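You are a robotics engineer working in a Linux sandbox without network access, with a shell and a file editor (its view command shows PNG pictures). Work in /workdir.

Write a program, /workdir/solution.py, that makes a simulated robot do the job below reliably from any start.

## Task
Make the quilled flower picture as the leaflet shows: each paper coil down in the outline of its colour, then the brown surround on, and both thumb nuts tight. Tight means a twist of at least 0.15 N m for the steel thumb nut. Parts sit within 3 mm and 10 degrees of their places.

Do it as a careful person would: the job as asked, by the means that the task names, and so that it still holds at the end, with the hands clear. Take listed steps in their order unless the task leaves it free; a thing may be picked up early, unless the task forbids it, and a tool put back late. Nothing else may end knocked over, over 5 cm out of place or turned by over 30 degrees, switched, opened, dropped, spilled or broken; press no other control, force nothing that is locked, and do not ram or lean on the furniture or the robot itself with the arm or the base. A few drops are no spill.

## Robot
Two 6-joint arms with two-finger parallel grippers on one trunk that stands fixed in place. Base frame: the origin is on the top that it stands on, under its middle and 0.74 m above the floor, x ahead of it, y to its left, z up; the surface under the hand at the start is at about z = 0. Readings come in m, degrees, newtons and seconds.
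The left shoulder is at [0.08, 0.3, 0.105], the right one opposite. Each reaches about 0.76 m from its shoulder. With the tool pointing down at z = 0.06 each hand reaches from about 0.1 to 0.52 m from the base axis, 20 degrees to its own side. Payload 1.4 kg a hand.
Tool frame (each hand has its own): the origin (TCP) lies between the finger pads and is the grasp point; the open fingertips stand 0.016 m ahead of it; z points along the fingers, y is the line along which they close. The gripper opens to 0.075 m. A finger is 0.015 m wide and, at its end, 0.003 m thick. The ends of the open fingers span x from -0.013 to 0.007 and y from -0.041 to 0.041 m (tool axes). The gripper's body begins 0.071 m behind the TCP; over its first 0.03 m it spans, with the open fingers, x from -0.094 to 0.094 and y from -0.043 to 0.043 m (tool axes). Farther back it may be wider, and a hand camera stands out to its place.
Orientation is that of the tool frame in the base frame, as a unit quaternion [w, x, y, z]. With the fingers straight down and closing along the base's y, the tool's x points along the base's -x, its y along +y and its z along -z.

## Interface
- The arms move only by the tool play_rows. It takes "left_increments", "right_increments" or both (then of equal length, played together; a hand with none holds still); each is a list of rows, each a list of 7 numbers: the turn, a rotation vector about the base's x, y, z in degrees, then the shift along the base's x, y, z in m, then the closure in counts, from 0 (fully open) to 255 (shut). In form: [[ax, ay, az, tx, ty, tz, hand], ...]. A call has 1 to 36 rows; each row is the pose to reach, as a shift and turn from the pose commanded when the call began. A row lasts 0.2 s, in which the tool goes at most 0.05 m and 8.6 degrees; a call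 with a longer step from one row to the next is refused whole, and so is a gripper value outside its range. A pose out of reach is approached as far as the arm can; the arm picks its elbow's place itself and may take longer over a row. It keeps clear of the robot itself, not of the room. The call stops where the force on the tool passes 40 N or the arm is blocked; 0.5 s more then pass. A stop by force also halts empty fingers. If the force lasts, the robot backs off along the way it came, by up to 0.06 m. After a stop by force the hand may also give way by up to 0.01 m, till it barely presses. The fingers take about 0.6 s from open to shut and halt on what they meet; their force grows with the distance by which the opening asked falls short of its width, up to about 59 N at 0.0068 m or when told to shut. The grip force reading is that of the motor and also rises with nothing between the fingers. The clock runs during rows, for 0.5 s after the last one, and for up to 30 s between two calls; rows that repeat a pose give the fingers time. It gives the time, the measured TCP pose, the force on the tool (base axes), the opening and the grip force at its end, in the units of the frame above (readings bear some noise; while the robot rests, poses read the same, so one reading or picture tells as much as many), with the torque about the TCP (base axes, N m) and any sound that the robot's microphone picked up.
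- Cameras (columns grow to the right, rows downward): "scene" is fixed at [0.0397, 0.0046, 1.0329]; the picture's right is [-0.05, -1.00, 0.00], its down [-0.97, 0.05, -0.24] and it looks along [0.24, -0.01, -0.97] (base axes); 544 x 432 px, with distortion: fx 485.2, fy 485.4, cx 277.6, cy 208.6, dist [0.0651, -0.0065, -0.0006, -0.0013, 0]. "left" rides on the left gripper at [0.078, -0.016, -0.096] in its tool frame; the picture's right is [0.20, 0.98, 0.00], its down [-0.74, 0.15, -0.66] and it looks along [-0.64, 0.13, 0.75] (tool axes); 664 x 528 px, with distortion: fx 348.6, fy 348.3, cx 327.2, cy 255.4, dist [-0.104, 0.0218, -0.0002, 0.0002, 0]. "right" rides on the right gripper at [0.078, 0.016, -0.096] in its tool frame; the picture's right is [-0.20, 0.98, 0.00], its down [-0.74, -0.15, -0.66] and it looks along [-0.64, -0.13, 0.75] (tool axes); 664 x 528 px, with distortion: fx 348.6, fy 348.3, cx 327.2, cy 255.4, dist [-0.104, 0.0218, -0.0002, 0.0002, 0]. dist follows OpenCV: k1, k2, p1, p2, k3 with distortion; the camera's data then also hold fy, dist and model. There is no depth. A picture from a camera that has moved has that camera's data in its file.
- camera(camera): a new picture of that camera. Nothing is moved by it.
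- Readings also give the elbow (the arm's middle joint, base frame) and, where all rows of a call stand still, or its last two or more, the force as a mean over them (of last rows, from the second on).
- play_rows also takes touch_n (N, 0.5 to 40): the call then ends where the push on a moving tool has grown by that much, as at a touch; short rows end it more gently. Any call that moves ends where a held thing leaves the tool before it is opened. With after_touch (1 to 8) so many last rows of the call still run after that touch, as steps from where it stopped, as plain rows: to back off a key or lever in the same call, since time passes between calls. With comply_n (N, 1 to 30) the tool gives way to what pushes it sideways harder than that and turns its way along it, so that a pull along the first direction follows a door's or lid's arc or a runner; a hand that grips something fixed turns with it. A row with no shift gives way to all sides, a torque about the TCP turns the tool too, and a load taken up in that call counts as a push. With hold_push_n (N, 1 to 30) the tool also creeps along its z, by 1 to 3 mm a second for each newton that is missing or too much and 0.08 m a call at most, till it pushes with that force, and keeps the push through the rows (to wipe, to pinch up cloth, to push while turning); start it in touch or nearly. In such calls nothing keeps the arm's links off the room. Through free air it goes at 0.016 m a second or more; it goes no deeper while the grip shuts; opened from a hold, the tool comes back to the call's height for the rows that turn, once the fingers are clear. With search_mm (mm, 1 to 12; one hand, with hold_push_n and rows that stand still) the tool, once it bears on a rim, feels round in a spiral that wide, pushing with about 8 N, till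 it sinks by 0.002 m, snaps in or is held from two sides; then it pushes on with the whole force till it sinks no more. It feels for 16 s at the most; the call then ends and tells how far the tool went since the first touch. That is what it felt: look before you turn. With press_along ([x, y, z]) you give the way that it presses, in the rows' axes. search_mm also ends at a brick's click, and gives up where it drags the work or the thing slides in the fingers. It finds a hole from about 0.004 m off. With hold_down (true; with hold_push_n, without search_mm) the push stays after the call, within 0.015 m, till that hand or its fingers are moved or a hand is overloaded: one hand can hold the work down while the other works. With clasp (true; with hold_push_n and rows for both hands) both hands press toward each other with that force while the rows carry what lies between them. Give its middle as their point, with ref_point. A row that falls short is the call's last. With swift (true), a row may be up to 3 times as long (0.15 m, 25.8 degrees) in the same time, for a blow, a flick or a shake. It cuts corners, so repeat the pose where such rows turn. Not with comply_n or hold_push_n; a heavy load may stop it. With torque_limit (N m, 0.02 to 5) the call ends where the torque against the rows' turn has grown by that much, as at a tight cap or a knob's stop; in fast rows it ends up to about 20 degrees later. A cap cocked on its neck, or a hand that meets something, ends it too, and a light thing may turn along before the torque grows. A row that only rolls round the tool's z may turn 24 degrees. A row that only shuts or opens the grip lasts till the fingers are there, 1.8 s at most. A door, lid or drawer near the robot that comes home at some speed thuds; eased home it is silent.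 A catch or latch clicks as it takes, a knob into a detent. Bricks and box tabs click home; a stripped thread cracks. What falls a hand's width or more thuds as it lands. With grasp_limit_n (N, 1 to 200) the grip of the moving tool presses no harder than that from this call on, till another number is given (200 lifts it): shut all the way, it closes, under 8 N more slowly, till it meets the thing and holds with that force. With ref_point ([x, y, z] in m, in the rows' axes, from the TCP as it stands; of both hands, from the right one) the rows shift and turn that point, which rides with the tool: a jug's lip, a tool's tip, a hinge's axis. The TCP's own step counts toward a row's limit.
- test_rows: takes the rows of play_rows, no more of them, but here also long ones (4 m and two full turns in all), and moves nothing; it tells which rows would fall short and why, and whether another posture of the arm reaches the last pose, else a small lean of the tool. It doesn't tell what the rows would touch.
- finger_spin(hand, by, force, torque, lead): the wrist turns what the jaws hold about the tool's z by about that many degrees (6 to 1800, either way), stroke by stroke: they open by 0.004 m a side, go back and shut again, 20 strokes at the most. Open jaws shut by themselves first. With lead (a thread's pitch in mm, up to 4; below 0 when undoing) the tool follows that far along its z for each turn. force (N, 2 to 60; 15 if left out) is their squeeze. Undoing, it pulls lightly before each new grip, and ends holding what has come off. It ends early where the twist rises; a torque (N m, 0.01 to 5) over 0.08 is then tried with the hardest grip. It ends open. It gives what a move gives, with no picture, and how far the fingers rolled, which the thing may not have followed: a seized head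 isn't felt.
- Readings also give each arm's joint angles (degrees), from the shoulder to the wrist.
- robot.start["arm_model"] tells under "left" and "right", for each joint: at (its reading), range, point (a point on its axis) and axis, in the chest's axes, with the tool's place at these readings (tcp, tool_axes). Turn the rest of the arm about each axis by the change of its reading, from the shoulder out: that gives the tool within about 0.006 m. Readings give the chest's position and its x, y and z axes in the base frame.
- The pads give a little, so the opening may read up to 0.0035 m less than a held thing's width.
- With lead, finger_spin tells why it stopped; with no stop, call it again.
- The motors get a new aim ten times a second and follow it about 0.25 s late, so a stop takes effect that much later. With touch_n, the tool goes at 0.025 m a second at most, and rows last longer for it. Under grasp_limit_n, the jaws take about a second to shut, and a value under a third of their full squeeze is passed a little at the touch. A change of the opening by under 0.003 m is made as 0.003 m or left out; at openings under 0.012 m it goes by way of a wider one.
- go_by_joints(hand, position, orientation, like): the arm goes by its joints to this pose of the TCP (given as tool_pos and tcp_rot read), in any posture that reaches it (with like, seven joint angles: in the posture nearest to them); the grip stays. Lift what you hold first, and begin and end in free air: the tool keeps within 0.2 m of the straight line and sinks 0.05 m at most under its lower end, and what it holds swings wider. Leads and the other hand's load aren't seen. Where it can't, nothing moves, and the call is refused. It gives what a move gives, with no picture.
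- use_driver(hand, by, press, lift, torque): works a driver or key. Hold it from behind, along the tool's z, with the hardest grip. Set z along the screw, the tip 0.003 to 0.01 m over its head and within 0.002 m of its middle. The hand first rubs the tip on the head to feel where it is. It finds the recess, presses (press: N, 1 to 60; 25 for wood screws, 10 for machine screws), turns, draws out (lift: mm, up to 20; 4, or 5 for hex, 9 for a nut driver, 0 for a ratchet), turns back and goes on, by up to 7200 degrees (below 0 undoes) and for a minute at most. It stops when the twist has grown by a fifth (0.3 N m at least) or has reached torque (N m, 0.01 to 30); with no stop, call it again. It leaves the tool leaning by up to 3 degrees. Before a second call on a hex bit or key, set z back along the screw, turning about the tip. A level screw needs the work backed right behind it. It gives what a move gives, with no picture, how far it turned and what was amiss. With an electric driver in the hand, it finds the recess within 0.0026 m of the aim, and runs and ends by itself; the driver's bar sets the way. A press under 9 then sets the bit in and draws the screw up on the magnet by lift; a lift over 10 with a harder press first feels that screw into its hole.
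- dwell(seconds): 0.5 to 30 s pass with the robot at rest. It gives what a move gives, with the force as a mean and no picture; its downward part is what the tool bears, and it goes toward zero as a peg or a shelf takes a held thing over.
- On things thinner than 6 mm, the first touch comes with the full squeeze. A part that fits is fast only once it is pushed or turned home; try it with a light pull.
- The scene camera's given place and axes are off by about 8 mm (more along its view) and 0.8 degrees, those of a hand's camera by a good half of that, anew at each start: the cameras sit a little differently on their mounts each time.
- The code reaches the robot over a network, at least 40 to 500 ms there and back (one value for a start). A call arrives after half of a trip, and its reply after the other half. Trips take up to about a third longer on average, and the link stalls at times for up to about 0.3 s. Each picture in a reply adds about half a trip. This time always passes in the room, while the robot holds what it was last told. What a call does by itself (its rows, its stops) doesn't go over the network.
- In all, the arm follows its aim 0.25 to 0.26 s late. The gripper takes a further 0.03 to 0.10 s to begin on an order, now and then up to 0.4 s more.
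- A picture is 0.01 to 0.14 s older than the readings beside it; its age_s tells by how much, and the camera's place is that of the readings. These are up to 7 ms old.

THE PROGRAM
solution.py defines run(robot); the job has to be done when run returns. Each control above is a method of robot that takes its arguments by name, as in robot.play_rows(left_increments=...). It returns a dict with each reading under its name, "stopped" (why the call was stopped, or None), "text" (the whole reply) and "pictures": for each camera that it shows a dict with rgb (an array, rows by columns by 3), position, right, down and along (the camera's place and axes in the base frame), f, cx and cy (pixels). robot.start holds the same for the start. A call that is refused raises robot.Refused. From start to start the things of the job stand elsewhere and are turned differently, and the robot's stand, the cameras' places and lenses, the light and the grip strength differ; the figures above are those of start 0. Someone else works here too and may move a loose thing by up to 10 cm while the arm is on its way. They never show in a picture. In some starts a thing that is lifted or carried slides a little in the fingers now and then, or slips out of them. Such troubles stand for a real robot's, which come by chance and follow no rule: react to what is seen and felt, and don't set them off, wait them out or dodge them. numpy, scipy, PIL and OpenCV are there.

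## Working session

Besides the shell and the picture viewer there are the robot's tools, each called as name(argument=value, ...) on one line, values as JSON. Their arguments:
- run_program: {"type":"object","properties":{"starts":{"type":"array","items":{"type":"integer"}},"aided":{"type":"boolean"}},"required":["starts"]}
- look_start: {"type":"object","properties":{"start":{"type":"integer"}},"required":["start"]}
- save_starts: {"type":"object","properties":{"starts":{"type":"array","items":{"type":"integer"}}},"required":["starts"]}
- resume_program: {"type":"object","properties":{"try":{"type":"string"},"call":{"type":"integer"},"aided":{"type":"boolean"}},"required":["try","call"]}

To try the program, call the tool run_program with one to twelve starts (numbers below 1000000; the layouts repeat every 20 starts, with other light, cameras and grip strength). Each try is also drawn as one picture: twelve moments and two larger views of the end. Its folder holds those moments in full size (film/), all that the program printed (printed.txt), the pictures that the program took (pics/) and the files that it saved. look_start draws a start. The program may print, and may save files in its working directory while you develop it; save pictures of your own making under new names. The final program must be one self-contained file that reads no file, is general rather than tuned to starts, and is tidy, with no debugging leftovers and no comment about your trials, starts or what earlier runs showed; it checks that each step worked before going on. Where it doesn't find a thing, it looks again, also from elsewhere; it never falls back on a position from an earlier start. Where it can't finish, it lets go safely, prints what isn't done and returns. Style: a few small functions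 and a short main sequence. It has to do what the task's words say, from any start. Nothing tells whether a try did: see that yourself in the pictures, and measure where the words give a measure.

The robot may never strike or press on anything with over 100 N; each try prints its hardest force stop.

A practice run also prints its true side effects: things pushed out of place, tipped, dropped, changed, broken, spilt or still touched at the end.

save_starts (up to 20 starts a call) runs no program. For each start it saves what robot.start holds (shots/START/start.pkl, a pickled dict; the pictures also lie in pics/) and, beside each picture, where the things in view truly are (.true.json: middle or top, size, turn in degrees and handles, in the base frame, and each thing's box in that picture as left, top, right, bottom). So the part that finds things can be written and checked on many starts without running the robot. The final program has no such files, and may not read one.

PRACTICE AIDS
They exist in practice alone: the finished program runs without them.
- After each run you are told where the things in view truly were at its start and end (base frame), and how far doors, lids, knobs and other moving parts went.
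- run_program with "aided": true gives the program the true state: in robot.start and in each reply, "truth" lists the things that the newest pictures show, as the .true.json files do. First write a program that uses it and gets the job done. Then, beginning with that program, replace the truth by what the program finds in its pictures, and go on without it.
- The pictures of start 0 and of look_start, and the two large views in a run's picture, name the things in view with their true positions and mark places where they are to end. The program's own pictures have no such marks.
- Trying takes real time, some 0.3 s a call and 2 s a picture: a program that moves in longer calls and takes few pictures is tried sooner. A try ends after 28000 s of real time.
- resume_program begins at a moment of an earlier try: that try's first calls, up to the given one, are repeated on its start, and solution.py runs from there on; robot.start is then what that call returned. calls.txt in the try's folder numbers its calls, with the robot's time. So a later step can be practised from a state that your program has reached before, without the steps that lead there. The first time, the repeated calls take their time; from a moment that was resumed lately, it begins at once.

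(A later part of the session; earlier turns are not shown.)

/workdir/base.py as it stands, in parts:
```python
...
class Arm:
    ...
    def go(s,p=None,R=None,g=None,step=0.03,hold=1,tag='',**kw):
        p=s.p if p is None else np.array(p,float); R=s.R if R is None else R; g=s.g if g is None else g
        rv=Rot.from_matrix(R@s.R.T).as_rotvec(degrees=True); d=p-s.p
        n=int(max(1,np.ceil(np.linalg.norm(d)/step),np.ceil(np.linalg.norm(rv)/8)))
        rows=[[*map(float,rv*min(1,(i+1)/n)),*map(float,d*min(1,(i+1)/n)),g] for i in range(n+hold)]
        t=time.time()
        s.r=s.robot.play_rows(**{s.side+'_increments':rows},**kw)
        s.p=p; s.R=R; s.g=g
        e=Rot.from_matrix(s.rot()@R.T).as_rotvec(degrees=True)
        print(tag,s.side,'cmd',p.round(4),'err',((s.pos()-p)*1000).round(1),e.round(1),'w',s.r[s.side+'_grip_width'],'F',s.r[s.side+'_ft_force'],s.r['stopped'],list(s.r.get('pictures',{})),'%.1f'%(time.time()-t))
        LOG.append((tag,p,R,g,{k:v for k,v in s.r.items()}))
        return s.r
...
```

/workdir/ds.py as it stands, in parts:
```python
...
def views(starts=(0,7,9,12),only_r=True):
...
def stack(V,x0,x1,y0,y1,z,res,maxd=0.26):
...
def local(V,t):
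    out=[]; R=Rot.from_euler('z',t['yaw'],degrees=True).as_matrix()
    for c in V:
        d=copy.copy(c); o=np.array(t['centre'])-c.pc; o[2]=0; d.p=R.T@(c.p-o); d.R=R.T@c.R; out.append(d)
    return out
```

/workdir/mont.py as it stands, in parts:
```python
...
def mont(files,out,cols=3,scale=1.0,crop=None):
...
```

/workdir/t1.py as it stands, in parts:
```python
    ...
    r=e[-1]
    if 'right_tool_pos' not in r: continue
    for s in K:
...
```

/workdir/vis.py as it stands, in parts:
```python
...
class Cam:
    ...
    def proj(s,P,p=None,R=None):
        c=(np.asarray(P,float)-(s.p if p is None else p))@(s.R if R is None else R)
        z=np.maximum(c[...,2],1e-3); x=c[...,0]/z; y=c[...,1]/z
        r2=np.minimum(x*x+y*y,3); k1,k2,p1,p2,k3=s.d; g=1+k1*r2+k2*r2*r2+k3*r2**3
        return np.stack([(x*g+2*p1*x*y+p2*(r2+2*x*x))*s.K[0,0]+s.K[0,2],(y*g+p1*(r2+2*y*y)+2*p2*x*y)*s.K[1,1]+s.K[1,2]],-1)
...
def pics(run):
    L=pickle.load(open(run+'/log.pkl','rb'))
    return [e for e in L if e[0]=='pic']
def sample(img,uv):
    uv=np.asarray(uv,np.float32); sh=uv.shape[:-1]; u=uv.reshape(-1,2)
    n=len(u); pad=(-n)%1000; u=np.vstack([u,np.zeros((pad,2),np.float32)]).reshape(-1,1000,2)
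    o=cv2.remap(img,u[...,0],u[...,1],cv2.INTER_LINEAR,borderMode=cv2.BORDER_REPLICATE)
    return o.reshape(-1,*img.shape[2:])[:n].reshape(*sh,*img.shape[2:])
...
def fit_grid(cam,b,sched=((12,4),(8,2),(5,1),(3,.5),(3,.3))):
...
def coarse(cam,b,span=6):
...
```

```bash
cd /workdir; cat > t7.py <<'EOF'
from vis import *; from mont import mont; from base import q2R
E=pics('runs/006_start12'); b=np.array([0.38,0.035,0])
def best(e):
    c=Cam(e[3]); bb=(0,9,c.p,c.R)
    for R in coarse(c,b):
        c.p=c.p0.copy(); c.R=R; n,m=fit_grid(c,b)
        if n>bb[0]: bb=(n,m,c.p,c.R)
    c.p,c.R=bb[2:]; print(e[2],bb[:2],((c.p-c.p0)*1000).round(1),Rot.from_matrix(c.R@c.R0.T).as_rotvec(degrees=True).round(1)); return c
def toolplane(c,p,R,a,rng,res,off=0):
    A=np.arange(-rng[0],rng[0],res); Z=np.arange(rng[1],rng[2],res)
    P=p+A[None,:,None]*R[:,a]+Z[:,None,None]*R[:,2]+off*R[:,1-a]; uv=c.proj(P).astype(np.float32)
    im=np.ascontiguousarray(cv2.remap(c.rgb,uv[...,0],uv[...,1],cv2.INTER_CUBIC)[:,:,::-1]); im=(255*(im/255.)**0.6).astype(np.uint8)
    st=rng[3]
    for x in np.arange(-rng[0],rng[0],st):
        for z in np.arange(rng[1],rng[2],st):
            u,v=int(round((x+rng[0])/res)),int(round((z-rng[1])/res)); cv2.circle(im,(u,v),1,(0,0,255),-1); 
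            if u==0: cv2.putText(im,'%d'%round(z*1000),(0,v+4),0,0.35,(0,0,255))
        cv2.putText(im,'%d'%round(x*1000),(u-8,10),0,0.35,(0,0,255))
    return im
out=[];keep=[]
for k in (0,2,3):
    r=best(E[2*k]); l=best(E[2*k+1]); rd=E[2*k][4]
    p=np.array(rd['right_tool_pos']); R=q2R(rd['right_tcp_rot']); Q=r.R@r.R0.T; p=r.p+Q@(p-r.p0); R=Q@R
    out.append(toolplane(l,p,R,0 if k==0 else 1,(0.05,-0.07,0.025,0.005),0.00016)); keep.append(l.rgb[::-1,::-1,::-1])
mont(out+keep,'v/a.png',3)
out=[]
for e,a in zip(E[12:],(1,0,0)):
    c=Cam(e[3]); rd=e[4]; out.append(toolplane(c,np.array(rd['right_tool_pos']),q2R(rd['right_tcp_rot']),a,(0.14,-0.24,0.06,0.02),0.0005))
mont(out,'v/b.png',3)
EOF
python3 t7.py
```

```text
right (np.int64(427), np.float64(0.14152356579562247)) [ 4.   1.8 -7.6] [-1.3  0.4 -3.2]
left (np.int64(130), np.float64(0.06462664783713581)) [ 8.   7.7 -4.4] [ 0.6  3.4 -1. ]
right (np.int64(237), np.float64(0.06398975990988602)) [-4.6 -0.9 -5.6] [-1.4 -0.4 -3.5]
left (np.int64(129), np.float64(0.0710481291681933)) [ 8.   7.7 -4.4] [ 0.6  3.4 -1. ]
right (np.int64(196), np.float64(0.07568378406455897)) [-4.6 -0.3 -5.7] [-1.5 -0.4 -3.5]
left (np.int64(53), np.float64(0.8704538600456283)) [ 0.5  2.1 -8.6] [ 2.4  0.7 -0. ]
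```

View /workdir/v/a.png

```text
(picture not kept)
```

View /workdir/v/b.png

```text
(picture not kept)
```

```bash
cd /workdir
cat > t8.py <<'EOF'
from ds import *; from mont import mont
from scipy.optimize import minimize
res=0.0001
def outline(t,L,W,a,b):
    u=np.cos(t); m=(2*a/(a+b))**a*(2*b/(a+b))**b
    return np.c_[L*u,np.sign(np.sin(t))*W*(1+u)**a*(1-u)**b/m]
V9=views((9,)); V0=views((0,)); V12=views((12,)); out=[]
for name,W_,i,L,W,a,b,t0,s0,turns,pitch in (('petal',V9,3,20,12,.79,.5,np.pi,0.06,3.6,0.23),('leaf',V9,6,23,9,.8,.8,0,0.07,2.6,0.305),('centre',V0,0,12,12,.5,.5,0,0.06,4,.19),('bud',V9,7,9,9,.5,.5,0,.06,2.5,.3)):
    im=stack(local(W_,W_[0].truth[i]),-0.026,0.026,-0.016,0.016,0.033,res,0.22); g=im.astype(np.float32).sum(2); g=cv2.GaussianBlur(g,(0,0),3)
    def px(P,x): 
        c,s=np.cos(x[2]),np.sin(x[2]); P=P@np.array([[c,s],[-s,c]])+x[:2]; return np.c_[(16-P[:,1])*10,(26-P[:,0])*10]
    def curves(x):
        t=np.linspace(0.3*6.283,turns*6.283,500); O=outline(t+t0,L,W,x[3],x[4]); s=x[5]+x[6]*t/6.283
        t=np.linspace(0,6.283,100); O2=outline(t,L-x[7],W-x[8],x[3],x[4])
        return O*s[:,None]*[1,x[9]],O2
    def cost(x):
        A,B=curves(x); return -sample(g,px(A,x)).mean()-0.3*sample(g,px(B,x)).mean()
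    best=None
    for s0 in np.arange(0.0,0.3,0.04):
      for p in (0.9,1,1.1):
        r=minimize(cost,[0,0,0,a,b,s0,pitch*p,0.7,0.7,1],method='Powell',options=dict(direc=np.diag([.1,.1,.005,.02,.02,.005,.002,.1,.1,.01]),maxiter=6))
        if best is None or r.fun<best.fun: best=r
    x=best.x; print(name,x.round(3),best.fun)
    im=np.ascontiguousarray(im[:,:,::-1])
    for C in curves(x): cv2.polylines(im,[(px(C,x)*16).astype(np.int32)],False,(255,0,0),1,cv2.LINE_AA,4)
    cv2.polylines(im,[(px(outline(np.linspace(0,6.283,100),L,W,x[3],x[4]),x)*16).astype(np.int32)],False,(0,0,0),1,cv2.LINE_AA,4)
    out.append(im)
mont(out,'v/a.png',4,1.4)
EOF
python3 t8.py
```

```text
petal [-0.109  0.116  0.004  0.831  0.475  0.06   0.228  0.652  0.812  0.959] -783.3043
leaf [-1.646850e+02 -1.200000e+01 -0.000000e+00  1.009107e+03  1.850000e-01
 -5.830000e-01  3.000000e-01  7.000000e-01  8.998000e+00 -0.000000e+00] -501.42245
centre [-0.138 -0.101 -0.086  0.5    0.493  0.033  0.23   0.71   0.777  1.002] -735.37476
bud [-0.381  0.605 -1.827  0.526  0.521  0.239  0.298  0.627  0.696  1.015] -643.9475/workdir/t8.py:5: RuntimeWarning: invalid value encountered in scalar power
  u=np.cos(t); m=(2*a/(a+b))**a*(2*b/(a+b))**b
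/workdir/t8.py:6: RuntimeWarning: divide by zero encountered in power
  return np.c_[L*u,np.sign(np.sin(t))*W*(1+u)**a*(1-u)**b/m]
/workdir/t8.py:6: RuntimeWarning: invalid value encountered in multiply
  return np.c_[L*u,np.sign(np.sin(t))*W*(1+u)**a*(1-u)**b/m]
/workdir/t8.py:5: RuntimeWarning: overflow encountered in scalar power
  u=np.cos(t); m=(2*a/(a+b))**a*(2*b/(a+b))**b
/workdir/t8.py:6: RuntimeWarning: overflow encountered in power
  return np.c_[L*u,np.sign(np.sin(t))*W*(1+u)**a*(1-u)**b/m]
/workdir/t8.py:6: RuntimeWarning: invalid value encountered in divide
  return np.c_[L*u,np.sign(np.sin(t))*W*(1+u)**a*(1-u)**b/m]
/workdir/t8.py:6: RuntimeWarning: overflow encountered in multiply
  return np.c_[L*u,np.sign(np.sin(t))*W*(1+u)**a*(1-u)**b/m]
```

View /workdir/v/a.png

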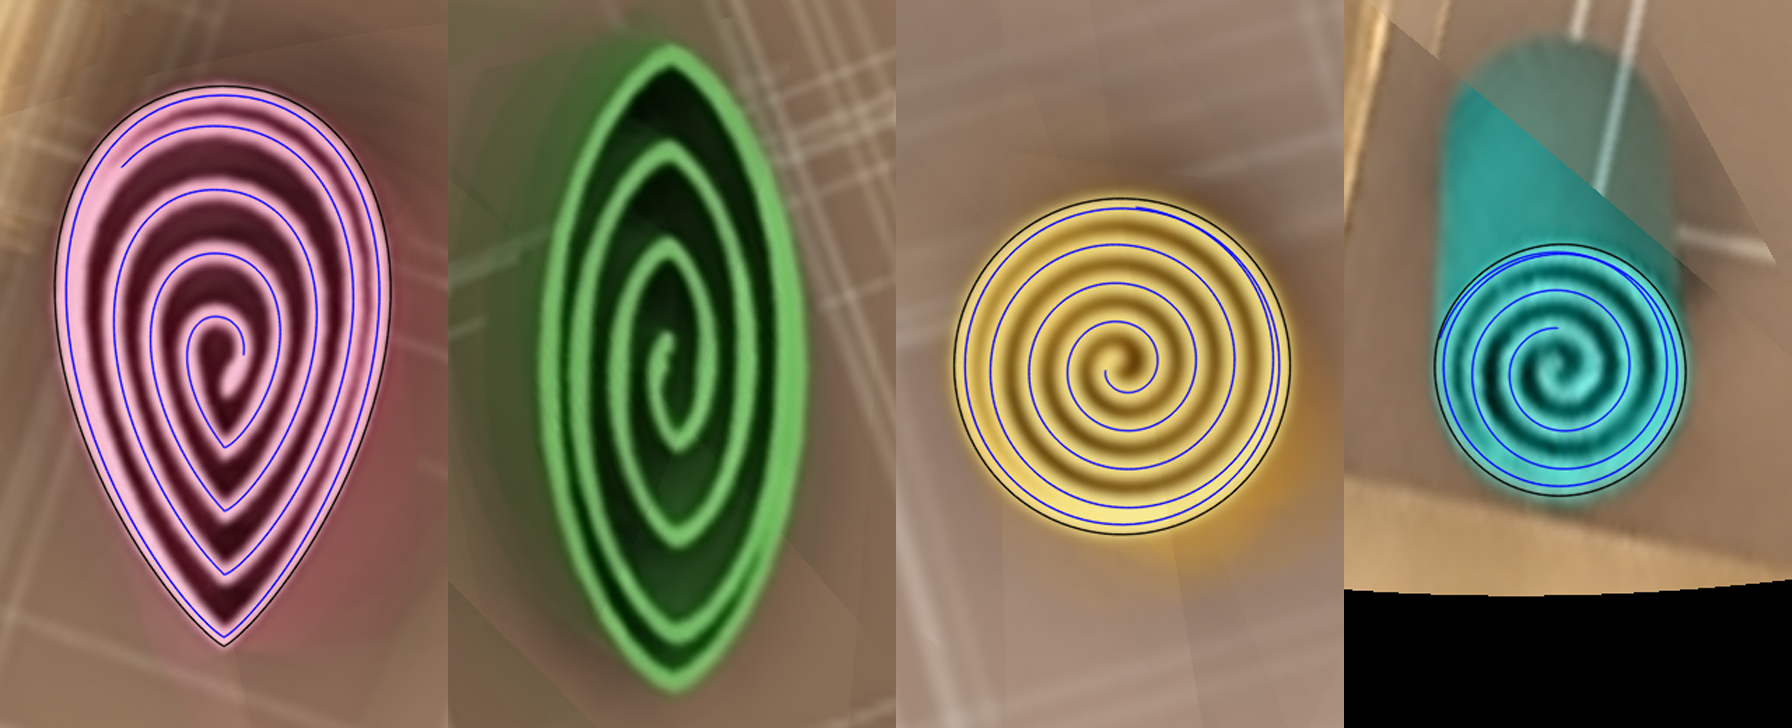

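```bash
cd /workdir; cat > t8.py <<'EOF'
from ds import *; from mont import mont
from scipy.optimize import minimize
np.set_printoptions(suppress=True,linewidth=200)
res=0.0001
def outline(t,L,W,a,b):
    u=np.cos(t); m=(2*a/(a+b))**a*(2*b/(a+b))**b
    return np.c_[L*u,np.sign(np.sin(t))*W*(1+u)**a*(1-u)**b/m]
def rot(P,x): c,s=np.cos(x[2]),np.sin(x[2]); return P@np.array([[c,s],[-s,c]])+x[:2]
def NM(cost,x0,st):
    x0=np.array(x0,float)
    for k in range(2): x0=minimize(cost,x0,method='Nelder-Mead',options=dict(initial_simplex=np.vstack([x0,x0+np.diag(st)]),maxfev=3000)).x
    return x0
V9=views((9,)); V0=views((0,)); V12=views((12,)); out=[]
for name,W_,i,L,W,a,b,t0,N in (('petal',V9,3,20,12,.83,.48,np.pi,4),('leaf',V9,6,23,9,.8,.8,0,3),('centre',V0,0,12,12,.5,.5,0,4),('bud',V9,7,9,9,.5,.5,0,3)):
    im=stack(local(W_,W_[0].truth[i]),-0.026,0.026,-0.016,0.016,0.033,res,0.22); g=im.astype(np.float32).sum(2); g=cv2.GaussianBlur(g,(0,0),3)
    def px(P,x): P=rot(P,x); return np.c_[(16-P[:,1])*10,(26-P[:,0])*10]
    def curves(x):
        t=np.linspace(0.2,N-0.5,500); s=x[5]+(x[6]-x[5])*t/N
        return outline(t*6.283+t0,L-.7,W-.7,x[3],x[4])*s[:,None],outline(np.linspace(0,6.283,100),L-.7,W-.7,x[3],x[4])
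    def cost(x):
        A,B=curves(x); return -sample(g,px(A,x)).mean()-0.3*sample(g,px(B,x)).mean()
    x=NM(cost,[0,0,0,a,b,.06,1] if name!='bud' else [-.4,.6,0,a,b,.06,1],[.2,.2,.02,.03,.03,.01,.01]); print(name,x.round(3),cost(x))
# rims
V=views((0,7,9,12))
for s in (0,7,9,12):
  im=stack([c for c in V if c.s==s],-0.1,0.1,-0.1,0.1,0.0349,res,0.2); g=cv2.GaussianBlur(im[...,2].astype(np.float32),(0,0),2)
  def px(P): return np.c_[(100-P[:,1])*10,(100-P[:,0])*10]
  print('start',s)
  for name,c,L,W,a,b in [('centre',(20,0,np.pi/2),12,12,.5,.5),('bud',(-24,66,np.pi/2),9,9,.5,.5),('bud',(-24,-66,np.pi/2),9,9,.5,.5),('leaf',(-61,31,np.radians(70)),23,9,.8,.8),('leaf',(-61,-31,np.radians(-70)),23,9,.8,.8)]+[('petal',(20+42*np.cos(k),42*np.sin(k),k),20,12,.83,.475) for k in np.radians([0,72,144,-144,-72])]:
    def poly(x):
        O=outline(np.arange(14)*np.pi/7,L,W,a,b); e=np.roll(O,-1,0)-O; n=np.c_[e[:,1],-e[:,0]]/np.linalg.norm(e,axis=1)[:,None]
        m=n+np.roll(n,1,0); m/=np.linalg.norm(m,axis=1)[:,None]
        return O+m*(x[3]/np.maximum((m*n).sum(1),0.01)**x[4])[:,None]
    def cost(x):
        Q=rot(poly(x),x); e=np.roll(Q,-1,0)-Q; n=np.c_[e[:,1],-e[:,0]]/np.linalg.norm(e,axis=1)[:,None]
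        P=Q[:,None]+e[:,None]*np.linspace(.1,.9,6)[None,:,None]
        return (sample(g,px((P+.3*n[:,None]).reshape(-1,2)))-sample(g,px((P-.3*n[:,None]).reshape(-1,2)))).mean()
    x=NM(cost,[c[0]+.4,c[1]+.4,c[2],2.9,0.5],[.2,.2,.01,.1,.2]); 
    if s==0 or name=='centre' or (name=='bud'): print(' ',name,x[:2].round(2),np.degrees(x[2]).round(1),x[3:].round(2),round(float(cost(x)),1))
    cv2.polylines(im,[(px(rot(poly(x),x))*16).astype(np.int32)],True,(255,0,0),1,cv2.LINE_AA,4)
  if s==0: cv2.imwrite('v/a.png',im[100:1850,150:1150,::-1][::2,::2])
# stems
im=stack([c for c in V if c.s==0],-0.1,0.1,-0.1,0.1,0.028,res,0.2); g=im[...,2].astype(float)
for x in (-5,-20,-35,-60,-80):
    p=g[(100-x)*10,950:1050]; w=np.clip(np.median(p[[0,-1]])-p-20,0,None); print('stem',x,(5-(w*np.arange(100)).sum()/w.sum()/10).round(2),(w>w.max()/2).sum()/10)
for y in (10,20,45,52,-10,-20,-45,-52):
    x0=-45+abs(y)*0.32; p=g[int((100-x0-3)*10):int((100-x0+3)*10),(100-y)*10]; w=np.clip(p.max()-p-30,0,None); print('branch',y,(x0+3-(w*np.arange(len(p))).sum()/w.sum()/10).round(2),(w>w.max()/2).sum()/10)
print('stem end',100-np.nonzero(g[:,997]<150)[0].max()/10)
EOF
python3 t8.py
```

```text
petal [-0.103  0.129  0.004  0.835  0.477  0.06   1.001] -781.869
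leaf [-0.261  0.011  0.006  0.579  0.58   0.064  1.009] -473.35983
centre [-0.132 -0.105  3.359  0.503  0.5    0.168  1.15 ] -735.85864
bud [-0.357  0.612  0.213  0.511  0.513  0.039  1.015] -636.2581
start 0
  centre [20.3   0.42] 89.7 [3.02 0.6 ] -63.6
  bud [-23.94  66.53] 90.3 [2.98 0.71] -54.0
  bud [-23.94 -65.72] 90.5 [3.   0.66] -50.5
  leaf [-61.14  31.48] 69.9 [3.65 0.03] -54.1
  leaf [-61.16 -30.65] -69.7 [ 3.66 -0.01] -49.2
  petal [61.91  0.39] -0.0 [2.9  1.12] -49.7
  petal [33.17 39.93] 72.0 [2.86 1.11] -54.2
  petal [-13.4   24.82] 144.3 [2.9 1.1] -62.3
  petal [-13.44 -24.02] -144.1 [2.91 1.09] -59.4
  petal [ 33.11 -39.09] -72.0 [2.89 1.12] -49.2
start 7
  centre [20.38  0.51] 89.7 [3.03 0.68] -74.1
  bud [-24.08  66.78] 90.1 [3.06 0.39] -48.9
  bud [-23.96 -65.66] 89.8 [3.04 0.7 ] -51.5
start 9
  centre [20.32  0.41] 89.8 [3.03 0.62] -65.5
  bud [-24.04  66.66] 90.0 [2.96 0.7 ] -49.2
  bud [-23.91 -65.74] 90.3 [2.9  0.88] -69.1
start 12
  centre [20.28  0.46] 90.3 [2.97 0.57] -69.7
  bud [-24.04  66.53] 90.2 [2.94 0.55] -54.7
  bud [-23.93 -65.54] 89.9 [3.   0.69] -41.6
stem -5 0.43 3.3
stem -20 0.43 3.4
stem -35 0.34 3.4
stem -60 0.39 3.3
stem -80 0.41 3.4
branch 10 -41.74 2.6
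branch 20 -38.65 2.6
branch 45 -30.98 2.6
branch 52 -28.86 2.6
branch -10 -41.5 2.5
branch -20 -38.45 2.8
branch -45 -30.83 2.7
branch -52 -28.63 2.7
stem end -85.19999999999999
```

```bash
cd /workdir; cat > t9.py <<'EOF'
from vis import *; from base import q2R; from mont import mont
np.set_printoptions(suppress=True,linewidth=200)
C=[]
for s in range(20):
    st=pickle.load(open(f'shots/{s}/start.pkl','rb'))
    for side in('left','right'):
        c=Cam(st['pictures'][side]); R=q2R(st[side+'_tcp_rot']); c.p=R.T@(c.p-st[side+'_tool_pos']); c.R=R.T@c.R; c.p0=c.p.copy(); c.R0=c.R.copy(); c.side=side; c.w=st[side+'_grip_width']; C.append(c)
        if s<3: print(side,(c.p*1000).round(1),c.R[:,2].round(3),c.K[0],c.d)
def model(m,w):
    xf,xb,k,t0,t1,t2,zt=m; P=[];T=[];S=[]
    for s in(1,-1):
        for h in np.linspace(2,30,15):
            P.append((xf,s*(w/2+t0+t1*h+t2*h*h),zt-h));T.append((0,s*(t1+2*t2*h),-1));S.append((0,s,0))
        for h in np.linspace(2,30,15):
            P.append((xb-k*h,s*w/2,zt-h));T.append((-k,0,-1));S.append((0,-s,0))
        for f in np.linspace(.2,.8,5):
            P.append((xf+(xb-xf)*f,s*w/2,zt));T.append((1,0,0));S.append((0,-s,0))
        for f in (.35,.5,.65):
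            P.append((xf,s*(w/2+t0*f),zt));T.append((0,1,0));S.append((0,0,1))
    return np.array(P)/1000,np.array(T,float),np.array(S,float)
def edges(c,P,T,S,reach):
    img=np.log(c.rgb[...,0].astype(np.float32)+20)
    uv=c.proj(P); t=c.proj(P+T*1e-5)-uv; t/=np.linalg.norm(t,axis=1)[:,None]; n=np.c_[-t[:,1],t[:,0]]; n*=np.sign(((c.proj(P+S*1e-5)-uv)*n).sum(1))[:,None]
    s=np.arange(-reach,reach+.1,.25); f=lambda o:sample(img,uv[:,None]+(s+o)[None,:,None]*n[:,None])
    r=(np.exp(f(1))-np.exp(f(-1)))*(np.exp(f(-2))<125); return uv,n,s,r
m=np.array([7.5,-5,.9,2.3,.25,.002,12])
for c in C:
    P,T,S=model(m,c.w*1000); uv,n,s,r=edges(c,P,T,S,45); best=(-1e9,)
    for dz in np.arange(-10,11,1.5):
        p=c.p0+c.R0[:,2]*dz/1000; d0=((c.proj(P,p)-uv)*n).sum(1)
        for dx in range(-24,25,2):
            for dy in range(-30,31,2):
                sc=np.minimum(r[np.arange(len(P)),np.clip(((d0+n@[dx,dy]+45)*4).astype(int),0,len(s)-1)],25).sum()
                if sc>best[0]: best=(sc,p-c.R0[:,0]*dx*.00038-c.R0[:,1]*dy*.00038)
    c.p=best[1]
for it,reach in enumerate((6,4,3,2.5,2.5)):
    obs=[]
    for c in C:
        P,T,S=model(m,c.w*1000); uv,n,s,r=edges(c,P,T,S,reach); i=r.argmax(1); obs.append((uv+s[i][:,None]*n,n,r.max(1)>8))
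    def f(x):
        out=[]; P=model(x[:7],75)[0]
        for j,(c,(uv,n,ok)) in enumerate(zip(C,obs)):
            e=x[7+6*j:13+6*j]; out+= [((c.proj(P,c.p0+e[:3]/1000,Rot.from_rotvec(e[3:],degrees=True).as_matrix()@c.R0)-uv)*n).sum(1)*ok,e[:3]/30,e[3:]/.3*.5]
        return np.concatenate(out+[[(x[0]-x[1]-12.5),(x[2]-.9)*5]])
    x0=np.r_[m,np.concatenate([np.r_[(c.p-c.p0)*1000,Rot.from_matrix(c.R@c.R0.T).as_rotvec(degrees=True)] for c in C])]
    sp=np.zeros((len(f(x0)),len(x0)),bool); sp[:,:7]=1; L=len(obs[0][0])+6
    for j in range(len(C)): sp[j*L:(j+1)*L,7+6*j:13+6*j]=1
    r=least_squares(f,x0,loss='soft_l1',f_scale=.5,jac_sparsity=sp,max_nfev=30,x_scale='jac'); m=r.x[:7]; E=r.x[7:].reshape(-1,6)
    for c,e in zip(C,E): c.p=c.p0+e[:3]/1000; c.R=Rot.from_rotvec(e[3:],degrees=True).as_matrix()@c.R0
    print(m.round(4),np.median(np.abs(r.fun)).round(2),E.mean(0).round(2),E.std(0).round(2))
print(np.median(r.fun[:-2].reshape(len(C),-1),0)[:38].round(1))
out=[]
for c in C[:6]:
    im=cv2.resize(c.rgb[160:340,170:510,::-1],None,fx=2,fy=2,interpolation=cv2.INTER_CUBIC)
    for u in c.proj(model(m,75)[0]): cv2.circle(im,(int((u[0]-170+.25)*2),int((u[1]-160+.25)*2)),1,(0,0,255),-1)
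    out.append(im)
mont(out,'v/b.png',2)
EOF
time python3 t9.py
```

```text
left [ 78.9 -15.1 -96.5] [-0.644  0.134  0.754] [348.6   0.  327.2] [-0.104   0.0218 -0.0002  0.0002  0.    ]
right [ 78.2  17.3 -96.8] [-0.643 -0.132  0.754] [348.6   0.  327.2] [-0.104   0.0218 -0.0002  0.0002  0.    ]
left [ 79.  -16.  -96.6] [-0.643  0.134  0.754] [348.6   0.  327.2] [-0.104   0.0218 -0.0002  0.0002  0.    ]
right [ 78.8  16.7 -96.9] [-0.643 -0.134  0.754] [348.6   0.  327.2] [-0.104   0.0218 -0.0002  0.0002  0.    ]
left [ 78.9 -16.4 -96.6] [-0.643  0.133  0.754] [348.6   0.  327.2] [-0.104   0.0218 -0.0002  0.0002  0.    ]
right [ 78.8  16.4 -96.6] [-0.643 -0.134  0.754] [348.6   0.  327.2] [-0.104   0.0218 -0.0002  0.0002  0.    ]
[ 7.2328 -5.3788  0.7278  3.0757  0.0427  0.0049 14.9346] 0.31 [ 1.45  0.18 -0.54 -0.08  0.2  -0.06] [3.45 3.35 4.18 0.52 0.44 0.37]
[ 6.7184 -5.5473  0.7649  2.8446  0.1358  0.0016 15.6441] 0.22 [ 1.02  0.14 -0.08 -0.09  0.13 -0.08] [3.34 3.24 4.13 0.37 0.29 0.32]
[ 6.172  -5.9791  0.7692  2.8456  0.1393  0.0015 15.7755] 0.23 [ 0.55  0.23  0.09 -0.06  0.1  -0.07] [3.34 3.16 4.2  0.26 0.19 0.3 ]
[ 6.1363 -5.996   0.7707  2.8462  0.139   0.0015 15.7512] 0.24 [ 0.49  0.28  0.08 -0.03  0.11 -0.06] [3.32 3.19 4.19 0.26 0.2  0.29]
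[ 6.1094 -6.0208  0.7704  2.8412  0.1389  0.0015 15.7393] 0.24 [ 0.45  0.32  0.07 -0.02  0.11 -0.05] [3.31 3.15 4.2  0.26 0.19 0.3 ]
[ 0.2 -0.  -0.  -0.2 -0.1 -0.2 -0.2 -0.2 -0.   0.   0.1  0.3  0.4  0.  -0.5  0.3  0.2  0.  -0.  -0.  -0.3 -0.5 -0.4 -0.2 -0.   0.   0.2  0.5  0.2  0.5 -0.2 -0.1 -0.1 -0.  -0.1  0.5  0.  -0. ]
real	0m11.043s
user	0m11.010s
sys	0m0.160s
```

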